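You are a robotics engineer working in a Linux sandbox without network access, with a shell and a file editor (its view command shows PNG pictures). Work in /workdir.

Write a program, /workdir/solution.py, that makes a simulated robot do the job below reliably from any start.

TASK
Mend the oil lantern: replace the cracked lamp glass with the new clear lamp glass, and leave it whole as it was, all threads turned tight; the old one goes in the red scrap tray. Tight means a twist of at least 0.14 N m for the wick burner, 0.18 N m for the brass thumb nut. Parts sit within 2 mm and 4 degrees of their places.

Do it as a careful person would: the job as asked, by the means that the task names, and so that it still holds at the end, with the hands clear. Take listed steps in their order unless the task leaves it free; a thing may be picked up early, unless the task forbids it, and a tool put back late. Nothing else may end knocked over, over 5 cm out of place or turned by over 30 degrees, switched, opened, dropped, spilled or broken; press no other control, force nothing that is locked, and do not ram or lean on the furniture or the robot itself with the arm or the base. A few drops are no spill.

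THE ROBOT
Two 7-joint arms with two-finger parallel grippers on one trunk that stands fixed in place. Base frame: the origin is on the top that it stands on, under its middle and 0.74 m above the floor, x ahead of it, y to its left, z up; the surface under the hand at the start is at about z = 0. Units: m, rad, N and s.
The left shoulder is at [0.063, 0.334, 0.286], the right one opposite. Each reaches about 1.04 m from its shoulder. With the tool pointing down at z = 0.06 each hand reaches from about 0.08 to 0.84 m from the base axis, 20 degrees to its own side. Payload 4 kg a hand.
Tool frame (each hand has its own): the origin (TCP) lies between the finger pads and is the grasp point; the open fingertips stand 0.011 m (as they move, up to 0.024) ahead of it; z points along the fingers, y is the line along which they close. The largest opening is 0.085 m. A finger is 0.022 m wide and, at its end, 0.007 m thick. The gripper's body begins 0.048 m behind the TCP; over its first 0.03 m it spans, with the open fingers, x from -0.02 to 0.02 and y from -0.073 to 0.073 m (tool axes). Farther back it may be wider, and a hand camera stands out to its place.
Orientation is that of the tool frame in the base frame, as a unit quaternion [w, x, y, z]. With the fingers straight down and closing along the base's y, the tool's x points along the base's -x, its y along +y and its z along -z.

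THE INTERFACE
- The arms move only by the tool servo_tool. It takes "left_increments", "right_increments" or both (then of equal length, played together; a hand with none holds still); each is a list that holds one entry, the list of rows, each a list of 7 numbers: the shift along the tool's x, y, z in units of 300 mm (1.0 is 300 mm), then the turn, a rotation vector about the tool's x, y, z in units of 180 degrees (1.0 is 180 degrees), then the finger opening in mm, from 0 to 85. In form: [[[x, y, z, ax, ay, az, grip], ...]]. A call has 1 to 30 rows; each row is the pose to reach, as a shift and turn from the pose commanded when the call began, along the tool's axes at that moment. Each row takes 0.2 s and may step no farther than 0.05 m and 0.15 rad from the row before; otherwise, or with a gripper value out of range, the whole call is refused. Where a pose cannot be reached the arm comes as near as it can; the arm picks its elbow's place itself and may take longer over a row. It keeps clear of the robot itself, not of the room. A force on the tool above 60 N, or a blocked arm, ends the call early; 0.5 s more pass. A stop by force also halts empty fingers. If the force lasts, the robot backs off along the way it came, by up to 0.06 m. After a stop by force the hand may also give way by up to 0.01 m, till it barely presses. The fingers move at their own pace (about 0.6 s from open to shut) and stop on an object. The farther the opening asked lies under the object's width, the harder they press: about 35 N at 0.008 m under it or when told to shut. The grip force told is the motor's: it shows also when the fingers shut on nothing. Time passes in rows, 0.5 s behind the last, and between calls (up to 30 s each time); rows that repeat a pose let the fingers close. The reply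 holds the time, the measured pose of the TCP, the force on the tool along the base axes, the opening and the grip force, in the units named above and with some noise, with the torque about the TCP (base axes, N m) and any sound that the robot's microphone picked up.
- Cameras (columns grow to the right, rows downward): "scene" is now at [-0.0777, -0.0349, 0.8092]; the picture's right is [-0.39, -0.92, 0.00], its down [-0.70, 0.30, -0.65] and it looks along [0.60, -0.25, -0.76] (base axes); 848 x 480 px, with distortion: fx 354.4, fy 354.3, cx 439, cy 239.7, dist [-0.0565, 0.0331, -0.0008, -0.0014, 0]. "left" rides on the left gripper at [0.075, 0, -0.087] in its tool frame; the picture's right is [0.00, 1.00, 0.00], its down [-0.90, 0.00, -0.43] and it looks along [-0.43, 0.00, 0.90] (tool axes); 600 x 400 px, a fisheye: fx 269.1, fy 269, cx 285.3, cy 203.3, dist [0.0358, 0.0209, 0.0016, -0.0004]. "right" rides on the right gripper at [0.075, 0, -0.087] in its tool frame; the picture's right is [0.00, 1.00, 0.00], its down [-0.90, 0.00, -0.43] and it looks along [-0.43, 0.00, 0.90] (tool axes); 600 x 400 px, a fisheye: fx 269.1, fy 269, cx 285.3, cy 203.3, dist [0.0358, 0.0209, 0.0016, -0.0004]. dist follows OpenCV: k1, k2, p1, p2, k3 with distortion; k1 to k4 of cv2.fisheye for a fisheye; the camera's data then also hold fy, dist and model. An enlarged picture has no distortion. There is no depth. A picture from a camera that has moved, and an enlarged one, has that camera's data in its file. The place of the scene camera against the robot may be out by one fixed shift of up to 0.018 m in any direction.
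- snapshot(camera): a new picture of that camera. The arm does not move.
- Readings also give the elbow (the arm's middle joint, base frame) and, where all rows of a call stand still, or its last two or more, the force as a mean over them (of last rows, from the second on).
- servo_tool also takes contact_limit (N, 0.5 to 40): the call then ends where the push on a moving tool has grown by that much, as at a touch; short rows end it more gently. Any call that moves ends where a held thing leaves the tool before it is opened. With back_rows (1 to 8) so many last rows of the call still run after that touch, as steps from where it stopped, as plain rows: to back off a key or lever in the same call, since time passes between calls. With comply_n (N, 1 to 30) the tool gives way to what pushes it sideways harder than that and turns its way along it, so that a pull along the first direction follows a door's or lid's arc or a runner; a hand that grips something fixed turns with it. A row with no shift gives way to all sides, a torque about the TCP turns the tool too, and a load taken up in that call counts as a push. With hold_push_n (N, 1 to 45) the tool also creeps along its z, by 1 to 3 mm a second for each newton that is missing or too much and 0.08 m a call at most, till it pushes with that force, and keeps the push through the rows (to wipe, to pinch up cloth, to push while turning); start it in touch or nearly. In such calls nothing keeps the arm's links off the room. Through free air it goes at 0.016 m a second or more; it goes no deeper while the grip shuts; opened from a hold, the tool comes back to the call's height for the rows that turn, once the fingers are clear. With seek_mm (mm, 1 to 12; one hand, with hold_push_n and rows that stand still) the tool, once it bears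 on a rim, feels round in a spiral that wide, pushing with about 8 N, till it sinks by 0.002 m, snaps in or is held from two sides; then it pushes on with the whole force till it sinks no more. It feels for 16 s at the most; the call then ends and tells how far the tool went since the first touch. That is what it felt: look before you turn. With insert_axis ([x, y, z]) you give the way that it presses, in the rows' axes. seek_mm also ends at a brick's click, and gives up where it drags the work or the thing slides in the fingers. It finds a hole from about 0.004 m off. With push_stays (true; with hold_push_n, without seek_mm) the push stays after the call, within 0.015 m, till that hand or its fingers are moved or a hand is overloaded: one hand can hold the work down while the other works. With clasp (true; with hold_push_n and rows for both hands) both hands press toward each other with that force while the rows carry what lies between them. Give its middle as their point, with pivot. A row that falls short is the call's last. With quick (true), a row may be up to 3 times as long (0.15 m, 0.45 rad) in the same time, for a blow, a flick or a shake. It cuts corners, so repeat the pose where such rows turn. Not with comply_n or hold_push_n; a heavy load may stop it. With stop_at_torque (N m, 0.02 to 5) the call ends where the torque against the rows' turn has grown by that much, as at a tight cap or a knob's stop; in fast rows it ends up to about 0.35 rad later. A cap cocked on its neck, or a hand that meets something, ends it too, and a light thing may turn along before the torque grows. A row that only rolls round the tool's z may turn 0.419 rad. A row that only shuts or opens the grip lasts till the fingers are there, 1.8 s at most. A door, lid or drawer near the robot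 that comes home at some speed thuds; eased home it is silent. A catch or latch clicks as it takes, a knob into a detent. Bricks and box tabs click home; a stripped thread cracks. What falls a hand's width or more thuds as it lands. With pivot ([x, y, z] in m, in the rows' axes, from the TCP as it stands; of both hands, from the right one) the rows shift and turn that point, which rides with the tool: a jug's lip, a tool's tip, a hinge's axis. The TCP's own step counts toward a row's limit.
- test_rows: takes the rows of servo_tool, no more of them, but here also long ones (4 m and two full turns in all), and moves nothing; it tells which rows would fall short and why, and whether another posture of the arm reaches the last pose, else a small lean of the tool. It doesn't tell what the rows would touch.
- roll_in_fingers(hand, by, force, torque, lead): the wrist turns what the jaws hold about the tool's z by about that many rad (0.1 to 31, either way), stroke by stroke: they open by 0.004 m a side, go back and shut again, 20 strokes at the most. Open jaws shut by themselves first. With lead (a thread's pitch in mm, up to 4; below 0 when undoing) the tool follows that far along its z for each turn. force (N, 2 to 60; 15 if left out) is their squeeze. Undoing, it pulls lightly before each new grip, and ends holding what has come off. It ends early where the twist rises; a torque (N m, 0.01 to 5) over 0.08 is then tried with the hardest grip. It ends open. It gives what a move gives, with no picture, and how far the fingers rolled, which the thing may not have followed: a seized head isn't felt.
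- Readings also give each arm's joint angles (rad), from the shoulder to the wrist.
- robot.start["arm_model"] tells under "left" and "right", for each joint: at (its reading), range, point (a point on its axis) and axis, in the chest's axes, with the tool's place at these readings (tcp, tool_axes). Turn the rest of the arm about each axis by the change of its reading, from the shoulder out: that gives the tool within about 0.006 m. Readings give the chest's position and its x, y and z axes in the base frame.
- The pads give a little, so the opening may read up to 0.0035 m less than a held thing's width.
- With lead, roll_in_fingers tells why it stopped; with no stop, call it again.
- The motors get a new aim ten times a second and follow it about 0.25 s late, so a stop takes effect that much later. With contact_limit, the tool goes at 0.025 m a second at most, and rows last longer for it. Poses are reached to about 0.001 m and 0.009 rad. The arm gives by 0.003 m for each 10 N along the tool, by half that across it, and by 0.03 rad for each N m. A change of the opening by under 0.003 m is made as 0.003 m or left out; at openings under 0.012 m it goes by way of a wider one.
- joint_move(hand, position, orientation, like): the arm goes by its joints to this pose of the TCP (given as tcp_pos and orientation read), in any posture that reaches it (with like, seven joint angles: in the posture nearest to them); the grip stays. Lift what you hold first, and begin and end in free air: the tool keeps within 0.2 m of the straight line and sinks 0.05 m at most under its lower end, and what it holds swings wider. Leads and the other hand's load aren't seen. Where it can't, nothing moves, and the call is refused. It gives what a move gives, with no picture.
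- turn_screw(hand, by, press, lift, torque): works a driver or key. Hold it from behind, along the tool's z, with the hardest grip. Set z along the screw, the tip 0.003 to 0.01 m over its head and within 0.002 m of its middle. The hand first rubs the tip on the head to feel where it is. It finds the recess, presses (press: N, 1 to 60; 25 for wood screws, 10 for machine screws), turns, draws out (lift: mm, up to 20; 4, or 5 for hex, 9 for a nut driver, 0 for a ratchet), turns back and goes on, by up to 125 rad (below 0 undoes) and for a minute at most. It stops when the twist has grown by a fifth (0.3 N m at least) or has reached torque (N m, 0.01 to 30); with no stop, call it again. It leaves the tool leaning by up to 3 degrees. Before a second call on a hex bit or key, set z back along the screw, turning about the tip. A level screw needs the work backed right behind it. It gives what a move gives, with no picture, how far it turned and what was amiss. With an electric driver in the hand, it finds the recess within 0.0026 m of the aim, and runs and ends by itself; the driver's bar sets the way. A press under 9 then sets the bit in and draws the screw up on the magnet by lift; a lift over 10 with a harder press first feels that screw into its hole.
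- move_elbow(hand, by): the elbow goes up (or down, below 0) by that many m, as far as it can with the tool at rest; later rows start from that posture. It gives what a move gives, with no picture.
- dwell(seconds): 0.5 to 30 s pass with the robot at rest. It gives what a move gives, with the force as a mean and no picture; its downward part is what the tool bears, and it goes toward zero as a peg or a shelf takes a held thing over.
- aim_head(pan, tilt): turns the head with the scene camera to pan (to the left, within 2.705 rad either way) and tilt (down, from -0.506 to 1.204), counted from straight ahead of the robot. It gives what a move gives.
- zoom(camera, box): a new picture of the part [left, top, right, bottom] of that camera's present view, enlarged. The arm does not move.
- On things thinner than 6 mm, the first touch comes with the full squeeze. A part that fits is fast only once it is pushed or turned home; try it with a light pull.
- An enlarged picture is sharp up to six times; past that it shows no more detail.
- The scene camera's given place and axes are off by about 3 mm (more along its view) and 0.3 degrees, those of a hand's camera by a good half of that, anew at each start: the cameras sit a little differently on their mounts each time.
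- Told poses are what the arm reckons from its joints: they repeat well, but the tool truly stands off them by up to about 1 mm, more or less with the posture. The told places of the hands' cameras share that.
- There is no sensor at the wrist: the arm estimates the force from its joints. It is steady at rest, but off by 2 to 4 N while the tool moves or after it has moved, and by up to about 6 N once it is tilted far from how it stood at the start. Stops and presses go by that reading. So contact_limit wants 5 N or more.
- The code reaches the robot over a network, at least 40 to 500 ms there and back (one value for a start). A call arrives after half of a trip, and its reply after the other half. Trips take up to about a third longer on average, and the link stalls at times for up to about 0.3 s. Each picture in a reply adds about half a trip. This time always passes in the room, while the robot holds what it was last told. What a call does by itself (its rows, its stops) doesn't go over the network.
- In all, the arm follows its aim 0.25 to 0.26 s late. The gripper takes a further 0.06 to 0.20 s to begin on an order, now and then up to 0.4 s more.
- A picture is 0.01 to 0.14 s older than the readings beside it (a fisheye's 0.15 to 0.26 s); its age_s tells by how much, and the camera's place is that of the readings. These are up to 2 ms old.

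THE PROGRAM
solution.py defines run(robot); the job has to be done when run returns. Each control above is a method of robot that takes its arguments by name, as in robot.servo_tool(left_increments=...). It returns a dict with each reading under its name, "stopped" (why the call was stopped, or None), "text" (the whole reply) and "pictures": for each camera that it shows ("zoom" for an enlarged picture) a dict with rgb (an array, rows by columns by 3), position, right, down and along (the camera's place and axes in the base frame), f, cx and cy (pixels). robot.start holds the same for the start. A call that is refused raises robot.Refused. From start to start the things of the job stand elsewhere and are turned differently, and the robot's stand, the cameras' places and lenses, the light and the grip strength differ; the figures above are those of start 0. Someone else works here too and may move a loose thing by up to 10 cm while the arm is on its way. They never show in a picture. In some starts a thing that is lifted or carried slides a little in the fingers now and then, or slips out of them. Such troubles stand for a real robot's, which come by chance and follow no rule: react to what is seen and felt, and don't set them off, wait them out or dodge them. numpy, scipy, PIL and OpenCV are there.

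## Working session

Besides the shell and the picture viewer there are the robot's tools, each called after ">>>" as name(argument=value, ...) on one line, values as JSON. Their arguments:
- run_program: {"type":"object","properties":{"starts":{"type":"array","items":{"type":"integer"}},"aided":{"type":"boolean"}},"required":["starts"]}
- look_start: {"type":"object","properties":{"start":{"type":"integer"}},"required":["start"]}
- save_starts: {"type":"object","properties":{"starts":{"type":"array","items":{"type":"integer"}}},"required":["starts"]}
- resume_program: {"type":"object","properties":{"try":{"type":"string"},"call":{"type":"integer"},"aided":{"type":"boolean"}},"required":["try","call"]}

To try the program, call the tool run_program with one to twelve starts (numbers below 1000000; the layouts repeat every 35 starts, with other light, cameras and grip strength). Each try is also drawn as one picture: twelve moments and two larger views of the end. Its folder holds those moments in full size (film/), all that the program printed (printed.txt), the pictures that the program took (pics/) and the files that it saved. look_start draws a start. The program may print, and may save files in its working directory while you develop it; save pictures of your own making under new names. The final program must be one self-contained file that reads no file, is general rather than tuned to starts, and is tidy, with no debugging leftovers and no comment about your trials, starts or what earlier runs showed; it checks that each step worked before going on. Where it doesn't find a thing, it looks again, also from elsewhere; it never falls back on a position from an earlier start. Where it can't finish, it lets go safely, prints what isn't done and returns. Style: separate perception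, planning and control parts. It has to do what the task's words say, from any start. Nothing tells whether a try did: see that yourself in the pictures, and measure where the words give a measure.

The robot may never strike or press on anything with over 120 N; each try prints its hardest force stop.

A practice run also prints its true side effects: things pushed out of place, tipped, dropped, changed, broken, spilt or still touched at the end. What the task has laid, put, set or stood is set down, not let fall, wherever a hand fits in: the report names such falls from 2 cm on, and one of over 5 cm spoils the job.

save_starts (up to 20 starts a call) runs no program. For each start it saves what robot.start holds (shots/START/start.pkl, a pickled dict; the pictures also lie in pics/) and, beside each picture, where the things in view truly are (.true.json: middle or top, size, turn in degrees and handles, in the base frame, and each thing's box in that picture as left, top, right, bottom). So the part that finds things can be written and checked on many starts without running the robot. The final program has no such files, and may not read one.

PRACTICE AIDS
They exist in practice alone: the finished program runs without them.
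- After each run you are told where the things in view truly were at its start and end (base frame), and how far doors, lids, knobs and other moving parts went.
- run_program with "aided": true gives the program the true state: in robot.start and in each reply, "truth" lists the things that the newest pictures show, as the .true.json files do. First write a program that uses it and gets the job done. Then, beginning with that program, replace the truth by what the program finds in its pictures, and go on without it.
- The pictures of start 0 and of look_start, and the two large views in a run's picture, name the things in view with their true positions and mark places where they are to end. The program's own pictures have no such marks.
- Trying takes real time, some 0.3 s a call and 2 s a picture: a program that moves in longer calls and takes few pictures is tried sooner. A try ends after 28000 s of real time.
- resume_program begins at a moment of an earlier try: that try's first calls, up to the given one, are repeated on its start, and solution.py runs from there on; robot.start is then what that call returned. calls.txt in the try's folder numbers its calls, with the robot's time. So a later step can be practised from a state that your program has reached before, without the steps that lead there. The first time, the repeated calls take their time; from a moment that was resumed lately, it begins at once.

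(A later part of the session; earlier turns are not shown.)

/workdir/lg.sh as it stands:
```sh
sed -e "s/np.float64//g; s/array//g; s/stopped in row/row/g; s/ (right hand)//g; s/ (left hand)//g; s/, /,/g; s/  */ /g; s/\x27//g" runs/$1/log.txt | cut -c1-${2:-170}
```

```bash
cd /workdir && cat src/c_planning.py
```

```text
# ======================================================================================
# Planning
# ======================================================================================

WRIST_MIDDLE, WRIST_SWEEP = 195.0, 220.0  # the range of yaws in which the right hand turns at ease
YAWS = np.arange(45.0, 316.0, 22.5)
STEADY_PITCH = 55.0                  # of the left hand on the tank
GRIP_PITCH, MOST_PITCH = 40.0, 45.0  # of the right hand when it rights what has fallen over
OVERVIEW_HEIGHT = 0.38
VIEWPOINTS = [(0.0, 0.0, 0), (0.14, 0.06, 0), (-0.12, 0.06, 0), (0.24, 0.04, 70), (0.0, 0.10, -80)]  # along, before, turned
SHOULDER = np.array([0.063, -0.334, 0.286])
UPPER_ARM, FOREARM, WRIST_TO_TCP = 0.42, 0.314, 0.31
LOWEST_ELBOW = 0.42                  # that keeps the upper arm above all things on the table


def hand_balls(opening):
    """Balls (x, y, z, radius) in the tool frame that together enclose a hand and its wrist."""
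    half = opening / 2
    balls = [(0, 0, -0.075, 0.028), (0, 0, -0.125, 0.046), (0, 0, -0.18, 0.05), (0, 0, -0.24, 0.055),
             (0.078, 0, -0.100, 0.028), (0.045, 0, -0.115, 0.028)]
    for side in (-1, 1):
        balls += [(0, side * (half + 0.003), 0.011, 0.012), (0, side * (half + 0.006), -0.010, 0.013),
                  (0, side * (half + 0.014), -0.034, 0.017), (0, side * (0.036 + 0.4 * half), -0.068, 0.022)]
    return np.array(balls)


def elbow_for(wrist):
    """Where the right elbow is when it stands as high as it can."""
    far = np.linalg.norm(wrist - SHOULDER, axis=-1, keepdims=True)
    forward = (wrist - SHOULDER) / far
    upward = (UP - forward * forward[..., 2:]) / np.sqrt(1.0001 - forward[..., 2:] ** 2)
    along = np.clip((far ** 2 + UPPER_ARM ** 2 - FOREARM ** 2) / (2 * far), -UPPER_ARM, UPPER_ARM)
    return SHOULDER + along * forward + np.sqrt(UPPER_ARM ** 2 - along ** 2) * upward


class Room:
    """How much room there is among the things on the table."""

    def __init__(self, scene, but, hold):
        self.heights = np.where(scene.tall, 0.28, -1.0).astype(np.float32)
        solids = scene.solids(but, scene.tray) + (placed(TRAY_WALLS, scene.tray.pose) if but is not scene.tray else [])
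        if hold:
            solids += [lathe((ball[3] + 0.015, 0.28)) + hold.place(ball[:3]) * FLAT for ball in hand_balls(0)]
        for solid in sorted(solids, key=lambda solid: solid[:, 2].max()):
            cells = np.round((solid[:, :2] - GRID[0, 0, :2]) / GRID_STEP)[:, ::-1].astype(np.int32)
            layer = cv2.fillConvexPoly(np.full_like(self.heights, -1), cv2.convexHull(cells), float(solid[:, 2].max()))
            self.heights = np.maximum(self.heights, layer)
        self.distances = {}

    def beside(self, points, height):
        """Distance from the points to the nearest thing that reaches above the height."""
        level = int(np.floor(height / 0.005))
        if level not in self.distances:
            self.distances[level] = distance_to(self.heights > level * 0.005)
        cells = (points[..., 1::-1] - GRID[0, 0, 1::-1]) / GRID_STEP
        return sample(self.distances[level], cells.reshape(-1, GRID.shape[1] if cells.ndim == 3 else 1, 2)).reshape(cells.shape[:-1])

    def for_arm(self, tool, opening, shifts=np.zeros(3)):
        """The least gap around the right hand and forearm on their way straight down into the pose.

        The pose is shifted over the table by each of the shifts. Where the arm would be strained the gap is -1.
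        """
        poses = (tool, tool_pose(tool.p, tool_angles(tool)[0])) if abs(tool_angles(tool)[1]) > 5 else (tool,)
        centres = [(pose.place(ball[:3]), ball[3]) for pose in poses for ball in hand_balls(opening)]
        gaps = [self.beside(shifts + centre, centre[2] - radius) - radius for centre, radius in centres]
        wrist = tool.place(-WRIST_TO_TCP * UP)
        elbow = elbow_for(shifts + wrist)
        forearm = elbow - shifts - wrist
        gaps += [self.beside(shifts + wrist + share * forearm, wrist[2] + share * (LOWEST_ELBOW - wrist[2]) - 0.06) - 0.06
                 for share in (0, 0.25, 0.5)]
        at_ease = (elbow[..., 2] > LOWEST_ELBOW) & (forearm @ tool.R[:, 2] < 0.25 * FOREARM)
        return np.where(at_ease, np.min(gaps, axis=0), -1.0)


def yaw_near(yaw, period, wish=WRIST_MIDDLE):
    """Of the yaws that are as good as the given one, that nearest to the wish."""
    return wish + wrapped(yaw - wish, period)


def seat_yaw(scene, part=None):
    """The yaw for work on the lantern: the fingers close along the line of its rods, but across it for a glass."""
    yaw = yaw_near(scene.lantern.pose.yaw + (0 if part and part.body is GLASS else 90), 180)
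    if part is scene.hood is scene.held:
        yaw += wrapped(scene.lantern.pose.yaw - (tool_pose(np.zeros(3), yaw) @ part.pose).yaw, 180)
    return yaw


def straight_way(start, goal, step, degrees):
    """Tool poses along a straight line; the yaw runs evenly, never through the wrist's dead end at zero."""
    angles, change, way = tool_angles(start), tool_angles(goal) - tool_angles(start), goal.p - start.p
    count = int(max(np.linalg.norm(way) / step, np.linalg.norm(change) / degrees)) + 1
    return [tool_pose(start.p + share * way, *(angles + share * change)) for share in np.arange(1, count + 1) / count]


def travel_height(scene):
    """The height of the TCP at which the right hand and its load pass over the lantern and its parts."""
    part = scene.held
    below = np.linalg.norm(np.concatenate(placed(part.shape, part.pose)), axis=1).max() if part else FINGERTIP_EDGE[2]
    return max(solid[:, 2].max() for solid in scene.solids()) + below + 0.018


def pose_above(scene, tool):
    """The pose at travel height, or higher if the tool is, in which the fingers point down at it."""
    return tool_pose(tool.p * FLAT + max(tool.p[2], travel_height(scene)) * UP, tool_angles(tool)[0])


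def choose_viewpoints(scene):
    """The places from which to look over the table: for each, a high tool pose and a lower one."""
    yaw = seat_yaw(scene)
    return [[tool_pose(scene.lantern.pose.p + along * heading(yaw - 90) + (0.03 - before) * heading(yaw) + height * UP,
                       np.clip(yaw + turned, 90, 300)) for height in (OVERVIEW_HEIGHT, OVERVIEW_HEIGHT - 0.07)]
            for along, before, turned in VIEWPOINTS]


def choose_lookouts(scene, part):
    """Tool poses from which to look closely at a loose part, the best first."""
    points = (part.middle + (part.height / 2 + 0.06) * UP, part.middle * FLAT + 0.27 * UP)
    return [tool_pose(point, tool_angles(tool)[0]) for point, tool in product(points, choose_grips(scene, part))]


def grips_for(part, pose, aslant=False):
    """The tool poses in which a part that rests in that pose can be gripped: from above, or aslant to right it."""
    if pose.tilt < 20:
        yaws = YAWS if part.is_round else (pose.yaw + np.array([90, 270])) % 360
        return [tool_pose(pose.p + part.grip.height * UP, yaw) for yaw in yaws if YAWS[0] <= yaw <= YAWS[-1]]
    pitch = GRIP_PITCH if aslant else 20.0 * (not part.is_round)  # the hood's brim overhangs its knob
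    if pose.tilt > 135:  # a nut on its head is taken by the shank
        grips = [(pose.place(0.021 * UP), yaw, side * pitch) for yaw in YAWS for side in (-1, 1)]
    else:
        grips = []
        for end in (pose, pose @ END_OVER_END) if part.body is GLASS else (pose,):
            point, toward_top = end.place(part.grip.lying * UP), bearing(end.R[:, 2])
            point[2] = max(point[2] - 0.018, lowest(part, pose) + 0.003)
            grips += [(point, toward_top, -pitch), (point, (toward_top + 180) % 360, pitch)]
    return [tool_pose(point, yaw, lean) @ Pose(-FINGERTIP_EDGE * [np.sign(lean), 1, 1])
            for point, yaw, lean in grips if YAWS[0] - 10 <= yaw <= YAWS[-1] + 10]


def choose_grips(scene, part):
    """The tool poses for gripping a loose part: first those that let it be righted, then those with the most room."""
    room = Room(scene, part, scene.steadied and scene.hold)

    def ranked(aslant, least_gap):
        gaps = [(room.for_arm(tool, part.grip.gape), tool) for tool in grips_for(part, part.pose, aslant)]
        gaps.sort(key=lambda gap: 4e-5 * abs(tool_angles(gap[1])[0] - WRIST_MIDDLE) - min(gap[0], 0.03))
        return [tool for gap, tool in gaps if gap > least_gap]

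    return (ranked(True, 0.002) if part.has_fallen_over and part is not scene.old_glass else []) + ranked(False, -0.025)


def grip_room(scene, part, hold):
    room = Room(scene, part, hold)
    return max(room.for_arm(tool, part.grip.gape) for tool in grips_for(part, part.pose))


def swing_of(part):
    """By how much the held part leans in the fingers: the pitch of the hand that sets it upright."""
    return np.degrees(np.arctan2(-part.pose.R[0, 2], -part.pose.R[2, 2]))


def release_pitches(part):
    """The pitches of the hand at which the held part can be left to rest, the most upright way first."""
    needed = [swing_of(part) - np.copysign(tilt, swing_of(part)) for tilt in part.tilts]
    limit = max(MOST_PITCH + (45 if part.body is HOOD else 12), min(np.abs(needed)) + 1)  # the rest it tips by itself
    return [np.clip(pitch, -MOST_PITCH, MOST_PITCH) for pitch in needed if abs(pitch) < limit]


def tool_for(part, point, yaw, pitch=None):
    """The tool pose that brings the held part down on that point; upright, unless a pitch is given."""
    tool = tool_pose(np.zeros(3), yaw, swing_of(part) if pitch is None else pitch)
    pose = tool @ part.pose
    over_point = pose.place(part.height / 2 * UP * (pose.tilt > 20))
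    return tool.shifted(point - over_point * FLAT - lowest(part, pose) * UP)


def lowest(part, pose):
    return np.concatenate(placed(part.shape, pose))[:, 2].min()


def settled(part, pose):
    """How the part comes to rest when it is let go in that pose."""
    tilt = min(part.tilts, key=lambda tilt: abs(tilt - pose.tilt))
    yaw = bearing(pose.R[:, 2]) if tilt % 180 else pose.yaw
    return upright(pose.place(part.height / 2 * UP) * FLAT, yaw) @ resting(part.shape, tilt, 90 * bool(tilt))


def choose_spots(scene, part):
    """Tool poses for setting the held part down on the table, the best first.

    A part that can't be righted in this grip is laid so that it can be gripped aslant next.
    """
    off_edge = distance_to(~scene.table & ~scene.tall)
    off_lantern = np.linalg.norm(GRID - scene.lantern.pose.p, axis=-1)
    is_upright = abs(swing_of(part)) < 20
    room = Room(scene, part, is_upright and scene.hold)
    around_part = room.beside(GRID, 0.0) - (part.radius if is_upright else np.hypot(part.radius, part.height / 2))
    liking = np.minimum(off_edge, 0.13) + np.minimum(around_part, 0.04) - 0.3 * np.abs(off_lantern - 0.16)
    allowed = scene.table & (off_edge > part.radius + 0.025) & (around_part > 0.008) & (off_lantern < 0.35)
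    spots, choices = GRID[allowed], []
    for rank, pitch in enumerate(release_pitches(part) if len(spots) else ()):
        for yaw in YAWS:
            tool = tool_for(part, np.zeros(3), yaw, pitch)
            gap, rest = room.for_arm(tool, part.grip.gape, spots), settled(part, tool @ part.pose)
            if rest.tilt > 20 and abs(pitch) < 20:
                gap = np.minimum(gap, np.max([room.for_arm(grip, part.grip.gape, spots) for grip in grips_for(part, rest, True)], axis=0))
            score = np.where(gap > 0.004, liking[allowed] + 5 * np.minimum(gap, 0.022), -np.inf)
            if np.isfinite(score.max()):
                choices.append((score.max() - rank - 2e-4 * abs(yaw - WRIST_MIDDLE), tool.shifted(spots[score.argmax()])))
    return [tool for _, tool in sorted(choices, key=lambda choice: -choice[0])]


def choose_tray_spots(scene, part):
    """Tool poses for setting the held part squarely into the middle of the tray, the best first."""
    room, tray = Room(scene, scene.tray, scene.steadied and scene.hold), scene.tray.pose
    yaws = [yaw_near(tray.yaw, 90) + by for by in (0, -90, 90)]
    tools = [tool_for(part, tray.p + TRAY_FLOOR * UP, yaw, min(release_pitches(part), key=abs)) for yaw in yaws]
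    return sorted(tools, key=lambda tool: -min(room.for_arm(tool, part.grip.gape), 0.03))


def choose_holds(scene):
    """Poses in which the left hand's shut fingertips rest on the tank between the rods, the best first."""
    lantern = scene.lantern.pose
    touch = lantern.p + 0.049 * heading(yaw_near(lantern.yaw + 90, 180, 60)) + TANK_TOP * UP
    holds = [tool_pose(touch, yaw, STEADY_PITCH) @ Pose(-FINGERTIP_EDGE) for yaw in (275, 265, 255, 285, 295)]
    return sorted(holds, key=lambda hold: len(parts_in_way(scene, hold)))


def parts_in_way(scene, hold):
    """The loose parts that the left hand would come too near on its way to that pose, and nuts that it would bar."""
    balls = hand_balls(0)
    centres = np.concatenate([hold.shifted(-back * hold.R[:, 2] * FLAT).place(balls[:, :3]) for back in (0, 0.02, 0.04)])
    radii = np.tile(balls[:, 3], 3)
    blocking = []
    for part in scene.parts:
        if part.state == "loose" and part.pose:
            offsets = centres[:, None] - np.concatenate(placed(part.shape, part.pose))
            offsets[..., 2] = np.maximum(offsets[..., 2], 0)
            if np.min(np.linalg.norm(offsets, axis=-1) - radii[:, None]) < 0.014 or (
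                    part in scene.nuts and grip_room(scene, part, hold) < min(grip_room(scene, part, None), 0.002)):
                blocking.append(part)
    return blocking


def points_around(play):
    """Offsets, the smallest first, that leave no point nearby farther than the play from one of them."""
    rings = [(1.0, 0), (1.73, 30), (2.0, 0)]
    return [np.zeros(3)] + [1.7 * play * size * heading(start + angle) for size, start in rings for angle in range(0, 360, 60)]


def strokes_for(lift):
    """Equal turns of the wrist that together move a nut that far up its thread."""
    degrees = 360 * lift / THREAD_PITCH
    count = int(abs(degrees) / WRIST_SWEEP) + 1
    return [degrees / count] * count


def next_step(scene):
    """What is to be done next and to which part, or None once the lantern is mended."""
    old, new, hood = scene.old_glass, scene.new_glass, scene.hood
    if scene.held:
        return ("scrap" if scene.held is old else "set aside"), scene.held
    for part in scene.parts:
        if part.has_fallen_over:
            return "pick up", part
    for part in scene.parts:
        if part.state == "askew" or (part.on_lantern and old.on_lantern):
            return ("unscrew" if part in scene.nuts else "take off"), part
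    if old.state != "scrapped":
        return "pick up", old
    if not scene.burner_tight:
        return "tighten burner", scene.lantern
    for part in (new, hood, *sorted(scene.nuts, key=lambda nut: (nut.state == "loose", nut.lift))):
        if part.state == "loose":
            return "put on", part
        if part.state == "started":
            return "run down", part
    if any(nut.state != "fitted" for nut in scene.nuts):
        return "tighten nuts", scene.lantern
    return None if scene.checked else ("check", scene.lantern)


def left_to_do(scene):
    jobs = [("the cracked glass is not in the scrap tray", scene.old_glass.state != "scrapped"),
            ("the clear glass is not fitted", scene.new_glass.state != "fitted"),
            ("the hood is not fitted", scene.hood.state != "fitted"),
            ("the wick burner is not known to be tight", not scene.burner_tight),
            ("the thumb nuts are not both tight", any(nut.state != "fitted" for nut in scene.nuts)),
            ("the lantern has not passed its last check", not scene.checked)]
    return [job for job, is_open in jobs if is_open]
```

```bash
cd /workdir && sed -n 1,330p src/d_control.py
```

```text
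# ======================================================================================
# Control
# ======================================================================================

class Mishap(Exception):
    """A step did not go as planned."""


class Hand:
    """One arm with its gripper. Moves are reckoned from the pose last commanded, the aim."""

    def __init__(self, robot, side, readings):
        self.robot, self.side, self.readings = robot, side, readings
        self.aim, self.gape = self.pose, WIDE_OPEN

    def read(self, name):
        return self.readings[f"{self.side}_{name}"]

    @property
    def pose(self):
        w, x, y, z = self.read("orientation")
        return Pose(self.read("tcp_pos"), Rotation.from_quat([x, y, z, w]).as_matrix())

    @property
    def yaw(self):
        return tool_angles(self.aim)[0]

    def grips(self, grip):
        return self.read("grip_force") > 6 and 0.009 < self.read("opening") < grip.width + 0.004

    def call(self, tool, **arguments):
        reply = getattr(self.robot, tool)(**arguments)
        self.readings.update(reply)
        return reply

    def rows(self, steps):
        """Pairs of pose and opening, as servo_tool takes them."""
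        moves = [(self.aim.inverse() @ pose, gape) for pose, gape in steps]
        rows = [[*(move.p / 0.3), *(Rotation.from_matrix(move.R).as_rotvec() / np.pi), 1000 * gape] for move, gape in moves]
        return {f"{self.side}_increments": [np.array(rows, float).tolist()]}

    def play(self, steps, **options):
        """Go through the steps; returns why the arm was stopped, or None."""
        for first in range(0, len(steps), 30):
            chunk = steps[first:first + 30]
            stopped = self.call("servo_tool", **self.rows(chunk), **options)["stopped"]
            self.aim, self.gape = chunk[-1]
            if stopped or "hold_push_n" in options or np.linalg.norm(self.pose.p - self.aim.p) > 0.006:
                self.aim = self.pose
            if stopped:
                return stopped
        return None

    def go(self, steps):
        """Go through steps in which nothing should stop the arm."""
        if stopped := self.play(steps):
            raise Mishap(f"the {self.side} arm was stopped: {stopped}")

    def line(self, goal, gape=None, step=0.04):
        return [(pose, self.gape if gape is None else gape) for pose in straight_way(self.aim, goal, step, 7.5)]

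    def roll(self, degrees, gape, rise=0.0, pace=23.5):
        """Steps that only roll the hand, to a higher yaw for degrees above zero."""
        count = int(abs(degrees) / pace) + 1
        return [(Pose(self.aim.p + share * rise * UP, self.aim.R @ turn("z", -share * degrees)), gape)
                for share in np.arange(1, count + 1) / count]

    def move(self, goal, gape=None, step=0.04, within=0.006):
        """Move through free air and come to rest that near to the goal."""
        steps = self.line(goal, gape, step)
        self.go(steps + steps[-1:])
        self.settle(goal, within)

    def settle(self, goal, within):
        for _ in range(4):
            error = self.pose.p - self.aim.p
            if np.linalg.norm(self.pose.p - goal.p) < within:
                return
            self.aim = self.aim.shifted(error * (1.0 if np.linalg.norm(error) > 0.002 else 0.6))
            steps = self.line(goal)
            self.go(steps + steps[-1:])
        if np.linalg.norm(self.pose.p - goal.p) > max(within, 0.003):
            raise Mishap(f"the {self.side} hand can't get there")

    def feel(self, way, limit=7, step=0.005):
        """Move slowly by that way; returns whether something stopped the hand."""
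        return bool(self.play(self.line(self.aim.shifted(way), step=step), contact_limit=limit))

    def rise_to(self, height, gape=None):
        if self.aim.p[2] < height - 0.001:
            self.move(self.aim.at_height(height), gape)

    def fingers(self, gape):
        self.play([(self.aim, gape)])

    def can_reach(self, *goals):
        """Whether the hand could go to the poses, one after the other."""
        way = [pose for start, goal in zip((self.aim, *goals), goals) for pose in straight_way(start, goal, 0.2, 22.5)]
        return "every row is in reach" in self.call("test_rows", **self.rows([(pose, self.gape) for pose in way]))["text"]

    def swing(self, goal, posture):
        """Go by the joints into the arm's working posture."""
        x, y, z, w = Rotation.from_matrix(goal.R).as_quat()
        stopped = self.call("joint_move", hand=self.side, position=goal.p.tolist(), orientation=[w, x, y, z], like=posture)["stopped"]
        self.aim = self.pose
        if stopped:
            raise Mishap(f"the {self.side} arm was stopped: {stopped}")


class Eye:
    """The camera on a hand."""

    def __init__(self, hand, other, scene):
        self.hand, self.other, self.scene = hand, other, scene
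        self.lens = View(hand.readings["pictures"][hand.side])
        self.on_tool = hand.pose.inverse() @ self.lens.told
        self.mount = np.zeros(6)

    def view(self, picture, load=True):
        """The picture with the hands left out, and with load also what they hold."""
        tool, part = self.hand.pose, self.scene.held
        fingers = placed(finger_shape(self.hand.read("opening")), tool)
        if self.other.pose.p[2] < tool.p[2] - 0.08:
            fingers += placed(finger_shape(self.other.read("opening")), self.other.pose)
        if part and load:
            fingers += placed(part.shape, tool @ part.pose)
        return View(picture, tool, fingers).remount(self.mount)

    def wide(self):
        return self.view(self.hand.call("snapshot", camera=self.hand.side)["pictures"][self.hand.side])

    def close(self, point, radius, load=True):
        """An enlarged picture of what lies within the radius around the point."""
        self.lens.camera = self.hand.pose @ self.on_tool
        half = np.clip(radius * self.lens.pixels_per_metre(point), 50, min(self.lens.size) // 2 - 1)
        middle = np.clip(self.lens.project(point), half, np.array(self.lens.size) - half)
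        box = [int(edge) for edge in (*(middle - half), *(middle + half))]
        return self.view(self.hand.call("zoom", camera=self.hand.side, box=box)["pictures"]["zoom"], load)


WIDE_OPEN = 0.085
LEFT_REST = tool_pose((0.56, 0.24, 0.32), 275, STEADY_PITCH)
LEFT_POSTURE = [-0.2, 0.55, 0.0, 1.55, -1.0, 1.4, -1.05]
RIGHT_POSTURE = [0.15, 0.4, 0.1, 1.1, 0.0, 1.6, 0.7]
NUT_TWIST, BURNER_TWIST = 0.18, 0.14  # N m that count as tight
TWIST_MARGIN = 0.045                  # N m, for the doubt in the arm's readings
MOST_STEPS, MOST_MISHAPS = 100, 20


class Mender:
    """Carries out the steps, and keeps the scene up to date."""

    def __init__(self, robot):
        readings = dict(robot.start)
        self.robot, self.scene = robot, Scene()
        self.left, self.right = Hand(robot, "left", readings), Hand(robot, "right", readings)
        self.eye = Eye(self.right, self.left, self.scene)
        pictures = readings["pictures"]
        self.first_views = [View(pictures["scene"]), self.eye.view(pictures["right"]),
                            Eye(self.left, self.right, self.scene).view(pictures["left"])]
        self.calibrated = False
        self.setbacks = 0  # mishaps since the last step that went through

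    # ---- looking

    def get_ready(self):
        """Bring both arms into their working postures, find the lantern and calibrate the camera on it."""
        lantern, right = self.scene.lantern, self.right
        places = likely_places(self.first_views, lantern.shape, lantern.material, 3)
        self.left.fingers(0)
        self.left.rise_to(LEFT_REST.p[2])
        self.left.swing(LEFT_REST, LEFT_POSTURE)
        right.rise_to(OVERVIEW_HEIGHT)
        for place in places + [np.array([0.5, y, 0]) for y in (-0.25, -0.45, -0.05)]:
            overview = tool_pose(place + 0.03 * heading(225) + OVERVIEW_HEIGHT * UP, 225)
            right.swing(overview, RIGHT_POSTURE)
            right.move(overview, WIDE_OPEN)
            view = self.eye.wide()
            fit = best_first(search(view, lantern, near) for near in likely_places([view], lantern.shape, lantern.material, 3))[0]
            if fit.score > GOOD_MATCH:
                lantern.pose = upright(fit.pose.p, yaw_near(fit.pose.yaw, 180, 135))
                return self.calibrate()
        raise Mishap("the lantern was not found")

    def calibrate(self):
        lantern = self.scene.lantern
        views = [self.lantern_view(yaw) for yaw in (305, 215, 125)]
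        fit = fit_outline(views, lantern.shape, lantern.material, lantern.pose, ON_TABLE, 0.015, calibrate=True)
        if fit.score < 0.8:
            raise Mishap("the lantern was not seen clearly")
        lantern.pose, self.eye.mount, self.calibrated = fit.pose, fit.mount, True

    def lantern_view(self, yaw):
        centre, held = self.scene.lantern.pose.p, self.scene.held
        self.travel(tool_pose(centre + 0.035 * heading(yaw) + 0.27 * UP, yaw), None if held else WIDE_OPEN)
        return self.eye.close(centre + 0.11 * UP, 0.085)

    def measure_lantern(self, yaw):
        lantern = self.scene.lantern
        fit = refit(self.lantern_view(yaw), lantern)
        if fit.score < GOOD_MATCH:
            raise Mishap("the lantern is not as it was")
        lantern.pose = fit.pose

    def survey(self):
        """Look over the table from above, from one place after another, until all that is loose is found."""
        scene, lantern = self.scene, self.scene.lantern
        missing, views = scene.loose, []
        for choices in choose_viewpoints(scene):
            if not (viewpoint := next((pose for pose in choices if self.right.can_reach(pose)), None)):
                continue
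            self.travel(viewpoint)
            views.append(self.eye.wide())
            if scene.old_glass in missing and self.setbacks > 3 and tray_is_filled(views[-1], scene.tray):
                scene.old_glass.state, scene.old_glass.pose = "scrapped", upright(scene.tray.pose.p)
                missing.remove(scene.old_glass)
            for thing, pose in locate(views[-1], self.eye.close, scene, missing).items():
                thing.pose = upright(pose.p, yaw_near(pose.yaw, 180, lantern.pose.yaw)) if thing is lantern else pose
                missing.remove(thing)
            if not missing:
                break
        else:
            raise Mishap(f"the {missing[0].name} was not found")
        if not scene.held:
            scene.table, scene.tall = map_table(views[0], scene.solids())

    def glance(self):
        """Make sure, as far as it can be seen from here, that nothing has been moved."""
        known = [thing for thing in self.scene.loose if thing.pose]
        for thing, pose in locate(self.eye.wide(), self.eye.close, self.scene, known).items():
            if apart(pose.place(thing.height / 2 * UP), thing.middle) > 0.012:
                thing.pose = thing.pose if thing is self.scene.lantern else pose
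                raise Mishap(f"the {thing.name} has been moved")

    def inspect(self, part):
        """See how the held part sits in the fingers."""
        self.check_grip()
        view = self.eye.close(self.right.pose.place(part.middle), 0.6 * (part.height + part.radius) + 0.015, load=False)
        part.pose = pose_in_fingers(view.without(self.scene.solids()), part)

    def check_grip(self):
        part = self.scene.held
        if part and not self.right.grips(part.grip):
            raise Mishap(f"the {part.name} is not in the fingers")

    # ---- moving and gripping

    def travel(self, goal, gape=None):
        """Take the right hand over everything to a place above the pose."""
        right, above = self.right, pose_above(self.scene, goal)
        if right.aim.p[2] < travel_height(self.scene) - 0.001:
            right.move(pose_above(self.scene, right.aim))
        right.move(above, gape)
        self.check_grip()

    def first_in_reach(self, hand, poses, purpose):
        for pose in poses:
            if hand.can_reach(*([pose_above(self.scene, pose)] if hand is self.right else []), pose):
                return pose
        raise Mishap(f"there is no room to {purpose}")

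    def steady(self):
        """Have the left hand press the tank to the table."""
        scene, left = self.scene, self.left
        if scene.steadied:
            return
        for _ in range(5):
            self.survey()
            scene.hold = self.first_in_reach(left, choose_holds(scene), "hold the tank")
            if not (blocking := parts_in_way(scene, scene.hold)):
                return self.press_tank()
            self.pick_up(blocking[0])
            self.set_aside(blocking[0])
        raise Mishap("there is no room to hold the tank")

    def press_tank(self):
        left, hold = self.left, self.scene.hold
        back = -hold.R[:, 2] * FLAT
        self.scene.steadied = True
        left.move(hold.shifted(0.04 * back + 0.13 * UP))
        self.glance()
        left.move(hold.shifted(0.04 * back + 0.012 * UP), within=0.002)
        self.glance()
        left.move(hold.shifted(0.008 * UP), step=0.02, within=0.0015)
        if not left.feel(-0.016 * UP, step=0.004) or abs(left.pose.p[2] - hold.p[2]) > 0.004:
            raise Mishap("the left hand missed the tank")
        # A pressing arm yields forward; easing back by as much keeps it from shoving the tank.
        left.play([(left.aim.shifted(ease * back), 0) for ease in np.linspace(0, 0.0025, 5)],
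                  hold_push_n=20, push_stays=True, insert_axis=(hold.R.T @ -UP).tolist())

    def let_go_of_tank(self):
        scene, left = self.scene, self.left
        if scene.steadied:
            left.play(left.line(left.aim.shifted(0.028 * UP), step=0.01))
            left.aim = left.pose
            left.move(scene.hold.shifted(-0.04 * scene.hold.R[:, 2] * FLAT).at_height(left.aim.p[2] + 0.01))
            left.rise_to(scene.hold.p[2] + 0.13)
            left.move(LEFT_REST)
            scene.steadied = False

    def come_down(self, goal, gape, top):
        """Bring the open fingers down to the pose, feeling their way from the thing's top on."""
        above = goal.at_height(max(top, goal.p[2]) + 0.026)
        self.right.move(above, gape, within=0.0008)
        if self.right.feel(goal.p - above.p, 8) and self.right.pose.p[2] > goal.p[2] + 0.004:
            raise Mishap("the fingers met something")

    def reach_to_seat(self, part, yaw):
        seat = self.scene.seat(part)
        goal = tool_pose(seat.p + part.grip.height * UP, yaw)
        self.travel(goal, part.grip.gape)
        self.come_down(goal, part.grip.gape, seat.p[2] + min(part.height, part.grip.height + 0.008))

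    def grasp(self, part, pose):
        """Shut the fingers on a part that stands in that pose."""
        self.right.fingers(part.grip.squeeze)
        self.take_as_held(part, pose)
        self.check_grip()

    def take_as_held(self, part, pose):
        part.state, part.pose = "held", self.right.pose.inverse() @ pose
        if part.body is GLASS and part.pose.tilt < 80:
            part.pose = part.pose @ END_OVER_END
        part.pose.p[1] = 0.0

    def release(self, part, state, pose=None):
        self.right.fingers(part.grip.gape)
        part.state, part.pose = state, pose
```

```bash
cd /workdir && sed -n 331,640p src/d_control.py
```

```text
        self.right.move(self.right.aim.shifted(0.04 * UP), step=0.02)

    def set_down(self, part, goal, state):
        """Lower the held part until it rests, with the hand about in that pose, and let go of it."""
        right, (yaw, pitch) = self.right, tool_angles(goal)
        spot = goal.p - tool_for(part, np.zeros(3), yaw, pitch).p
        self.travel(goal)
        self.glance()
        right.move(goal.shifted(0.05 * UP))
        self.inspect(part)
        pitch = min(release_pitches(part), key=lambda other: abs(other - pitch))
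        right.move(tool_for(part, spot + 0.02 * UP, yaw, pitch), step=0.015)
        touched = right.feel(-0.035 * UP)
        self.check_grip()
        pose = right.pose @ part.pose
        if not touched or lowest(part, pose) > spot[2] + 0.014:
            raise Mishap(f"the {part.name} did not come to rest")
        self.release(part, state, settled(part, pose).shifted(spot * UP))

    def feel_lift(self, part):
        """Touch a part on the lantern with shut fingertips, to learn how high it stands over its seat."""
        right, rim = self.right, GLASS_RADIUS * heading(seat_yaw(self.scene)) * (part.body is GLASS)
        above = tool_pose((self.scene.seat(part).p + rim) * FLAT + (part.top + part.lift + 0.009) * UP, WRIST_MIDDLE)
        self.travel(above, 0)
        right.move(above)
        if not right.feel(-(part.lift + 0.015) * UP, step=0.003):
            part.state, part.pose = "loose", None
            raise Mishap(f"the {part.name} is not on the lantern")
        part.lift = right.pose.p[2] - part.top

    # ---- threads

    def turn_nut(self, nut, degrees):
        """Turn the nut between the fingers, following its thread."""
        right, rise = self.right, THREAD_PITCH * degrees / 360
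        right.go([(right.aim, nut.grip.squeeze)] + right.roll(degrees, nut.grip.squeeze, rise))
        if not right.grips(nut.grip):
            self.lose(nut)
            raise Mishap("the thumb nut is not in the fingers")
        nut.lift = min(nut.lift + rise, THREAD_LENGTH)
        # Half a turn about a point beside the rod draws the hand aside by twice as much.
        pull = (right.pose.p - self.scene.seat(nut).p) * FLAT
        self.scene.lantern.pose = self.scene.lantern.pose.shifted(0.4 * pull)

    def screw(self, nut, lift):
        """Move the nut, which the fingers stand around, that far up its thread, stroke by stroke."""
        right, gape = self.right, nut.grip.gape
        for degrees in strokes_for(lift):
            start = WRIST_MIDDLE - degrees / 2
            steps = [(right.aim, gape)] + right.roll(start - right.yaw, gape)
            right.go(steps + steps[-1:])
            right.settle(tool_pose(self.scene.seat(nut).p + nut.grip.height * UP, start), 0.001)
            self.turn_nut(nut, degrees)

    def twist(self, grip, degrees):
        """Tighten what stands between the open fingers by that much at most; returns the twist that it withstood."""
        right, moments = self.right, []
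        right.fingers(grip.squeeze)
        if not right.grips(grip):
            raise Mishap("the fingers shut on nothing")
        right.play(right.roll(-degrees, grip.squeeze, pace=10), stop_at_torque=0.3)
        for _ in range(3):
            right.go(right.roll(-3, grip.squeeze))
            moments.append(right.read("moment")[2])
        right.fingers(grip.gape)
        return np.median(moments) - right.read("moment")[2]

    # ---- the steps

    def unscrew(self, nut):
        scene, right = self.scene, self.right
        self.steady()
        self.measure_lantern(seat_yaw(scene))
        if nut.state == "fitted":
            self.feel_lift(nut)
            nut.top, nut.lift = nut.top + nut.lift, 0.0
        self.reach_to_seat(nut, WRIST_MIDDLE - WRIST_SWEEP / 2)
        nut.state = "askew"
        for _ in range(6):
            self.screw(nut, max(THREAD_LENGTH - nut.lift, 0) + 0.55 * THREAD_PITCH)
            before = right.aim
            self.take_as_held(nut, scene.seat(nut))
            caught = right.feel(0.013 * UP, 8)
            self.check_grip()
            if not caught:
                return
            nut.state = "askew"
            right.move(before)
        raise Mishap("the thumb nut does not come off")

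    def take_off(self, part):
        """Lift the hood or a glass straight off the lantern."""
        yaw = seat_yaw(self.scene, part)
        self.measure_lantern(yaw)
        if part.state == "askew" and part.body is GLASS and self.setbacks > 1:
            part.state, part.pose = "loose", None
            raise Mishap(f"the {part.name} stands off its seat")
        self.reach_to_seat(part, yaw)
        self.grasp(part, self.scene.seat(part))
        if self.right.feel(0.02 * UP, 10):
            self.check_grip()
            part.state = "askew"
            raise Mishap(f"the {part.name} does not come free")

    def pick_up(self, part):
        """Take a part from the table."""
        scene, right = self.scene, self.right
        over = self.first_in_reach(right, choose_lookouts(scene, part), f"look at the {part.name}")
        self.travel(over, part.grip.gape)
        self.glance()
        right.move(over)
        view = self.eye.close(part.middle, part.radius + part.height / 4 + 0.02)
        fit = examine(view.without(scene.around(part)), scene, part, part.middle)
        part.pose = fit.pose if fit.score > GOOD_MATCH else None
        if not part.pose:
            raise Mishap(f"the {part.name} is not where it was")
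        if part.has_fallen_over:
            self.let_go_of_tank()
            right.call("move_elbow", hand=right.side, by=0.2)
        grips, tried = choose_grips(scene, part), max(self.setbacks - 1, 0)
        goal = self.first_in_reach(right, grips[tried:] + grips[:tried], f"grip the {part.name}")
        if np.linalg.norm(tool_angles(goal) - tool_angles(over)) > 25:
            self.travel(goal)
        self.come_down(goal, part.grip.gape, min(np.concatenate(placed(part.shape, part.pose))[:, 2].max(), goal.p[2] + 0.03))
        self.grasp(part, part.pose)
        right.move(right.aim.shifted(0.03 * UP), step=0.015)
        self.inspect(part)

    def set_aside(self, part):
        self.set_down(part, self.first_in_reach(self.right, choose_spots(self.scene, part), f"set the {part.name} down"), "loose")

    def scrap(self, glass):
        scene = self.scene
        self.set_down(glass, self.first_in_reach(self.right, choose_tray_spots(scene, glass), "reach the tray"), "scrapped")
        self.travel(tool_pose(scene.tray.pose.p + 0.06 * heading(self.right.yaw) + 0.3 * UP, self.right.yaw))
        if not tray_is_filled(self.eye.wide(), scene.tray):
            glass.state, glass.pose = "loose", None
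            raise Mishap("the cracked glass is not in the tray")

    def tighten_burner(self, lantern):
        """Twist the burner in the narrow range of yaws that the rods and the left hand leave."""
        self.steady()
        self.measure_lantern(seat_yaw(self.scene))
        goal = tool_pose(lantern.pose.p + (TANK_TOP + BURNER_GRIP.height) * UP, yaw_near(lantern.pose.yaw - 37, 180, 98))
        self.travel(goal, BURNER_GRIP.gape)
        self.come_down(goal, BURNER_GRIP.gape, ROD_TOP)
        for _ in range(40):
            self.scene.burner_tight = self.twist(BURNER_GRIP, 5) > BURNER_TWIST + TWIST_MARGIN
            self.right.move(goal)
            if self.scene.burner_tight:
                return self.right.move(goal.at_height(ROD_TOP + 0.03), step=0.02)
        raise Mishap("the wick burner does not get tight")

    def put_on(self, part):
        scene, right, is_nut = self.scene, self.right, part in self.scene.nuts
        if is_nut:
            self.steady()
        else:
            self.let_go_of_tank()
        self.pick_up(part)
        if abs(swing_of(part)) > 3:
            return
        self.measure_lantern(seat_yaw(scene, part))
        part.lift = THREAD_LENGTH * is_nut
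        self.insert(part)
        if is_nut:
            part.state = "started"
            self.turn_nut(part, WRIST_MIDDLE - WRIST_SWEEP / 2 - right.yaw)
            self.screw(part, 0.6 * THREAD_PITCH - part.lift)
        self.release(part, "started" if is_nut else "fitted")

    def insert(self, part):
        """Lower the held part onto its seat, at one point after another until it sinks home."""
        scene, right, seat = self.scene, self.right, self.scene.seat(part).p
        entry = (BURNER_TOP if part.body is GLASS else ROD_TOP) + 0.007
        self.travel(tool_for(part, seat, seat_yaw(scene, part)))
        self.inspect(part)

        def is_home():
            return abs((right.pose @ part.pose).p[2] - seat[2]) < 0.003

        for offset in points_around(part.play):
            if abs(swing_of(part)) > 3:
                break
            right.move(tool_for(part, (seat + offset) * FLAT + entry * UP, seat_yaw(scene, part)), within=0.0007)
            right.feel((seat[2] - entry - 0.006) * UP)
            self.check_grip()
            if not is_home():
                self.inspect(part)
            if is_home():
                return
            right.move(tool_for(part, (seat + offset) * FLAT + entry * UP, right.yaw), step=0.02)
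        raise Mishap(f"the {part.name} did not go on")

    def run_down(self, nut):
        """Bring the nut to just above the hood: screwed any farther alone, it would tip the hood."""
        self.steady()
        self.measure_lantern(seat_yaw(self.scene))
        for _ in range(4):
            self.feel_lift(nut)
            if 0 < nut.lift < 0.0009:
                nut.state = "run down"
                return
            self.reach_to_seat(nut, WRIST_MIDDLE)
            self.screw(nut, 0.00045 - nut.lift)
            self.release(nut, "started")
        nut.state = "askew"
        raise Mishap("the thumb nut does not run down")

    def tighten_nuts(self, _):
        """Tighten the nuts by turns, a little at a time, until one after the other holds."""
        scene, holding = self.scene, 0
        self.steady()
        self.measure_lantern(seat_yaw(scene))
        for nut in 10 * sorted(scene.nuts, key=lambda nut: -nut.lift):
            self.reach_to_seat(nut, WRIST_MIDDLE + 60)
            holding = holding + 1 if self.twist(nut.grip, 120) > NUT_TWIST + TWIST_MARGIN else 0
            if holding == 4:
                break
        for nut in scene.nuts:
            self.feel_lift(nut)
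        tight = holding == 4 and all(abs(nut.lift) < 0.0013 for nut in scene.nuts)
        for nut in scene.nuts:
            nut.state = "fitted" if tight else "started"
        if not tight:
            raise Mishap("the thumb nuts did not get tight evenly")

    def check(self, _):
        """With the hands clear, see that the lantern stands whole."""
        self.let_go_of_tank()
        self.measure_lantern(seat_yaw(self.scene))
        self.survey()
        self.scene.checked = True

    # ---- mishaps

    def lose(self, part):
        """Note that the part is gone from the fingers; over its seat, it may now sit on top of anything there."""
        over_seat = apart(self.right.pose.p, self.scene.seat(part).p) < 0.04
        part.state, part.pose, part.lift = ("dropped", None, 0.03) if over_seat else ("loose", None, 0.0)

    def get_clear(self):
        """Let go of all that is not carried, and draw both hands back."""
        scene, right = self.scene, self.right
        right.aim = right.pose
        if scene.held and not right.grips(scene.held.grip):
            self.lose(scene.held)
        if not scene.held:
            right.fingers(min(right.read("opening") + 0.014, WIDE_OPEN))
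        if right.aim.p[2] < 0.22:
            right.feel((0.22 - right.aim.p[2]) * UP, 15)
        self.let_go_of_tank()

    def recover(self):
        self.get_clear()
        for part in self.scene.parts:
            if part.state == "dropped":
                self.feel_lift(part)
                part.state = "askew"
        self.survey()

    def give_up(self):
        """Set down what is held, if need be right where it is, and leave the hands clear."""
        part = self.scene.held
        with suppress(Mishap, self.robot.Refused):
            self.get_clear()
            if self.scene.held:
                self.set_aside(part)
        with suppress(Mishap, self.robot.Refused):
            if self.scene.held:
                self.right.feel(-self.right.aim.p[2] * UP)
                self.release(part, "loose")
            self.right.rise_to(0.3)

    def mend(self):
        mishaps, troubled = 0, False
        for _ in range(MOST_STEPS):
            try:
                if not self.calibrated:
                    self.get_ready()
                elif troubled:
                    self.recover()
                troubled = False
                if not (step := next_step(self.scene)):
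                    return print("Done: the lantern is mended, and the cracked glass is in the scrap tray.")
                self.do(*step)
                self.setbacks = 0
            except (Mishap, self.robot.Refused) as mishap:
                print(f"Trouble: {mishap}")
                mishaps, self.setbacks, troubled = mishaps + 1, self.setbacks + 1, True
                if mishaps == MOST_MISHAPS:
                    break
        self.give_up()
        print("Not done: " + "; ".join(left_to_do(self.scene)) + ".")

    def do(self, action, thing):
        getattr(self, action.replace(" ", "_"))(thing)


def run(robot):
    Mender(robot).mend()
```

```bash
cd /workdir && cat dev/log.py && cat dev/drop.py && cat tl.sh && ls runs | tail -14
```

```text
# ---------------- DEV ONLY ----------------
import pickle, time, traceback, os, sys
np.set_printoptions(precision=1, suppress=True, linewidth=220)
LOG = open('log.txt', 'a')
_print = print
def print(*a):
    _print(*a, file=LOG); LOG.flush()
    if str(a[0]).startswith(('Done', 'Not done')): _print(f'#{NCALL[0]}', str(a[0])[:90])
M = None
RESUME = None
def T(): return round(M.right.readings['time_s'])
def things():
    t = M.right.readings.get('truth', []) if M else []
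    return t.get('things', t) if isinstance(t, dict) else t
def truth_of(name, near):
    c = [t for t in things() if name in t['name'] and 'centre' in t]
    return min(c, key=lambda t: np.linalg.norm(np.array(t['centre']) - near)) if c else None
NAMES = {'thumb nut': 'nut', 'hood': 'hood', 'cracked glass': 'cracked', 'clear glass': 'clear lamp', 'lantern': 'tank', 'scrap tray': 'tray'}
def note(*a): print(f'  #{NCALL[0]} t{T()}', *a)
_call = Hand.call
NCALL = [0]
def call(self, tool, **kw):
    try: r = _call(self, tool, **kw)
    except Exception as e:
        print('REFUSED', tool, repr(e)[:200]); raise
    NCALL[0] += 1
    std = ('time_s', 'left_', 'right_', 'chest', 'head pan', 'left joints allow', 'right joints allow', 'every row is in')
    ex = [l for l in r['text'].split('\n') if l and not l.startswith(std + ('hardest press', 'stops so far'))]
    if tool not in ('zoom', 'snapshot') and (r['stopped'] or ex):
        why = (r['stopped'] or '').replace('the force on the tool changed by as much as', 'contact')
        if 'contact was asked' in why: why = 'contact'
        note(f'{self.side} z{self.pose.p[2]*1000:.1f}', why[:110], '|', str([e for e in ex if not e.startswith('stopped')])[:200])
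    return r
Hand.call = call
_view = Eye.view
def view(self, picture, load=True):
    v = _view(self, picture, load)
    if self.hand.side == 'right' and M:
        pickle.dump(dict(picture, rgb=cv2.imencode('.png', picture['rgb'])[1], tcp=(v.tool.p, v.tool.R), fingers=v.fingers, mount=self.mount, truth=things(), state=state_of(M, False)), open(f'v{NCALL[0]:03d}.pkl', 'wb'))
    return v
Eye.view = view
def pk(p): return None if p is None else (p.p, p.R)
def state_of(m, maps=True):
    s = m.scene
    return dict(things=[dict(state=t.state, pose=pk(t.pose), **({k: getattr(t, k) for k in ('lift', 'top')} if t in s.parts else {})) for t in (s.lantern, s.tray, *s.parts)],
                table=None if s.table is None else np.packbits(s.table), tall=None if s.tall is None else np.packbits(s.tall), hold=pk(s.hold), flags=(s.steadied, s.burner_tight, s.checked), mount=m.eye.mount,
                hands=[(pk(h.aim), h.gape) for h in (m.left, m.right)])
def restore(s, d):
    for t, e in zip((s.lantern, s.tray, *s.parts), d['things']):
        t.__dict__.update(e); t.pose = e['pose'] and Pose(*e['pose'])
    s.table, s.tall = (None if d[k] is None else np.unpackbits(d[k])[:GRID[..., 0].size].reshape(GRID.shape[:2]).astype(bool) for k in ('table', 'tall'))
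    s.hold = d['hold'] and Pose(*d['hold']); s.steadied, s.burner_tight, s.checked = d['flags']
def wrap(name, after):
    f = getattr(Mender, name)
    def g(self, *a, **k):
        r = f(self, *a, **k); after(self, r, *a); return r
    setattr(Mender, name, g)
_do = Mender.do
def do(self, action, thing):
    print(f'#{NCALL[0]} t{T()} == {action} {thing.name}'); pickle.dump(state_of(self), open(f's{NCALL[0]:03d}.pkl', 'wb')); _do(self, action, thing)
Mender.do = do
def lantern_note(self, *a):
    L = self.scene.lantern.pose; t = truth_of('tank', L.p)
    note('lantern', L.p[:2] * 1000, round(L.yaw, 1), *(['true', t['centre'][:2], t['yaw'], t['tilt']] if t else []))
wrap('measure_lantern', lantern_note); wrap('calibrate', lantern_note)
def survey_note(self, r):
    out = []
    for p in self.scene.loose[1:]:
        t = truth_of(NAMES[p.name], p.middle)
        out.append(f"{p.name} {(p.middle[:2] * 1000).round()} t{p.pose.tilt:.0f}" + (f"/{t['tilt']} err {apart(np.array(t['centre']), p.middle) * 1000:.1f}" if t else ''))
    note('survey', '; '.join(out))
wrap('survey', survey_note)
def inspect_note(self, r, part):
    tool = self.right.pose; t = truth_of(NAMES[part.name], tool.p)
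    note(f'inhand {part.name}', part.middle * 1000, f'sw {swing_of(part):.1f} y{(tool @ part.pose).yaw % 180:.0f} F {self.right.read("grip_force")}', *(['true', tool.inverse().place(np.array(t['centre'])) * 1000, t['tilt'], t['yaw'] % 180] if t else []))
wrap('inspect', inspect_note)
_fl = Mender.feel_lift
def feel_lift(self, part):
    before = part.lift; _fl(self, part); note(f'top {part.name} lift {part.lift*1000:.2f} counted {before*1000:.2f}')
Mender.feel_lift = feel_lift
_ex = examine
def examine(view, scene, thing, near):
    f = _ex(view, scene, thing, near); mid = f.pose.place(thing.height / 2 * UP) if f.pose else near; t = truth_of(NAMES[thing.name], mid)
    note(f'examine {thing.name} {(mid[:2] * 1000).round()} t{f.pose.tilt if f.pose else 0:.0f} m{f.match:.2f} s{f.in_sight:.2f}', f"true t{t['tilt']} err {apart(np.array(t['centre']), mid) * 1000:.1f}" if t else 'none')
    return f
Globals = globals(); Globals['examine'] = examine
def grasp_note(self, r, part, pose):
    if abs(swing_of(part)) > 20: note('grasp', tool_angles(self.right.pose), 'el', self.right.read('elbow')[2], np.array(self.right.read('joint angles')))
wrap('grasp', grasp_note)
_rel = Mender.release
def release(self, part, state, pose=None):
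    if abs(swing_of(part) if part.state == 'held' else 0) > 20: note('release', self.right.pose.p * 1000, tool_angles(self.right.pose), 'el', self.right.read('elbow')[2], np.array(self.right.read('joint angles')))
    _rel(self, part, state, pose)
Mender.release = release
wrap('press_tank', lambda self, r: note('pressed', self.left.pose.p * 1000, self.left.read('ft_force')))
STROKES = []
_turn = Mender.turn_nut
def turn_nut(self, nut, degrees):
    R = self.right; ax = self.scene.seat(nut).p; e0 = (R.pose.p - ax)[:2] * 1000; t0 = R.readings['time_s']; n0 = NCALL[0]
    _turn(self, nut, degrees); e1 = (R.pose.p - ax)[:2] * 1000
    STROKES.append(f"{np.hypot(*e0):.1f}/{np.hypot(*e1):.1f}/{180 - R.pose.tilt:.1f}/{R.read('moment')[2]:.2f}")
Mender.turn_nut = turn_nut
def screw_note(self, r, nut, lift):
    note(f'screw {lift*1000:.2f}', ' '.join(STROKES), 'el', round(self.right.read('elbow')[2], 3), 'L', self.left.pose.p[:2] * 1000); STROKES.clear()
wrap('screw', screw_note)
MZ = []
_call2 = Hand.call
def call2(self, tool, **kw):
    r = _call2(self, tool, **kw); MZ.append((round(tool_angles(self.pose)[0]), self.read('moment')[2])); del MZ[:-6]; return r
Hand.call = call2
wrap('twist', lambda self, r, *a: note(f'twist {r:.2f}', MZ))
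def run(robot):
    global M
    t0 = time.time()
    try:
        if RESUME:
            name, k = RESUME; now = robot.start
            first = pickle.load(open(f"/workdir/shots/{name.split('start')[1]}/start.pkl", 'rb'))
            class Stand: start = first; Refused = robot.Refused
            m = Mender(Stand); m.robot = m.left.robot = m.right.robot = robot
            m.right.readings.update({a: b for a, b in now.items() if a != 'pictures'})
            d = pickle.load(open(f'/workdir/runs/{name}/s{k:03d}.pkl', 'rb')); restore(m.scene, d)
            m.eye.mount, m.calibrated, NCALL[0] = d['mount'], True, k
            for h, (aim, gape) in zip((m.left, m.right), d['hands']): h.aim, h.gape = Pose(*aim), gape
            M = m
        else:
            M = Mender(robot)
        M.mend()
    except Exception as e:
        print(traceback.format_exc()[-700:]); _print('FAILED', NCALL[0], repr(e)[:200])
    _print('wall', round(time.time() - t0))


import random
RND = random.Random(os.urandom(8))
DROPS = {}
QUOTA = {'thumb nut': (0.0, 0), 'hood': (0.8, 2), 'cracked glass': (1.0, 3), 'clear glass': (0.6, 1)}
SEEN = set()
STEP = [0]
_do2 = Mender.do
def do(self, action, thing):
    if not self.scene.held: STEP[0] += 1
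    _do2(self, action, thing)
Mender.do = do
_travel = Mender.travel
def travel(self, goal, gape=None):
    part, right = self.scene.held, self.right
    if part and STEP[0] not in SEEN:
        SEEN.add(STEP[0]); chance, most = QUOTA[part.name]
        if DROPS.get(part.name, 0) < most and RND.random() < chance:
            DROPS[part.name] = DROPS.get(part.name, 0) + 1
            left = RND.uniform(0.03, 0.3); whole = left
            for target in (pose_above(self.scene, right.aim), pose_above(self.scene, goal)):
                far = np.linalg.norm(target.p - right.aim.p)
                if far < left and target.p[2] > right.aim.p[2] + 0.005:
                    right.move(target); left -= far; continue
                steps = right.line(target); steps = steps[:max(1, round(len(steps) * min(1, left / max(far, 1e-3))))]
                break
            steps[-1] = (steps[-1][0], part.grip.width + 0.008)
            right.play(steps + steps[-1:]); right.fingers(0)
            note('DROP', part.name, round(whole * 1000), right.pose.p * 1000); SAMPLE.append(part)
            raise Mishap('test drop')
    _travel(self, goal, gape)
Mender.travel = travel
SAMPLE = []
def tr(self):
    note('truth', '; '.join(f"{t['name'][:14]} {np.round(np.array(t['centre']) * 1000)} t{t['tilt']} y{t['yaw']}" for t in things() if 'centre' in t and any(n in t['name'] for n in ('nut', 'hood', 'glass', 'tank'))))
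_recover = Mender.recover
def recover(self):
    part = SAMPLE.pop() if SAMPLE else None
    if part is self.scene.old_glass:
        self.get_clear()
        for choices in choose_viewpoints(self.scene)[:4]:
            vp = next((pose for pose in choices if self.right.can_reach(pose)), None)
            if vp:
                self.travel(vp); self.eye.wide(); note('SAMPLE wide'); t = truth_of('cracked', vp.p)
                if t: self.eye.close(np.array(t['centre']) + [RND.uniform(-.015, .015), RND.uniform(-.015, .015), 0], 0.1); note('SAMPLE at')
                if RND.random() < 0.4: self.eye.close(self.scene.lantern.pose.place((0.035, 0, 0.045)), 0.1); note('SAMPLE lantern')
    try: _recover(self)
    finally: tr(self)
Mender.recover = recover
_put = Mender.put_on
def put_on(self, part):
    if part in self.scene.nuts and STOP_EARLY: raise SystemExit
    _put(self, part)
Mender.put_on = put_on
STOP_EARLY = True
MOST_MISHAPS = 14
_run = run
def run(robot):
    try: _run(robot)
    except SystemExit: print('Done: up to the nuts')
# tl.sh run from to [width]
sh lg.sh $1 ${4:-210} | awk -v a=$2 -v b=$3 '{ if (match($0,/#[0-9]+/)) n=substr($0,RSTART+1,RLENGTH-1)+0; if (n>=a && n<=b) print }' | grep -v " screw " | grep -v "| \[hardest" | grep -v " lantern \[" | grep -v " pressed " | grep -v "left z.*contact" | sed -e 's/; the commanded pose is now the measured one//; s/ | \[\]//; s/brass thumb nu/nut/g; s/thumb nut/nut/g; s/ lamp g//; s/lantern hood/hood/; s/lantern tank/tank/; s/scrap tray [^;]*; //; s/clearla/new/; s/cracked lamp g/old/; s/\. / /g; s/\.\]/]/g; s/\.0;/;/g; s/tank \[[^;]*$//'
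017_start36
017_start37
018_start38
018_start39
018_start40
018_start41
018_start42
018_start43
018_start44
018_start45
018_start46
018_start47
018_start49
018_start50
```

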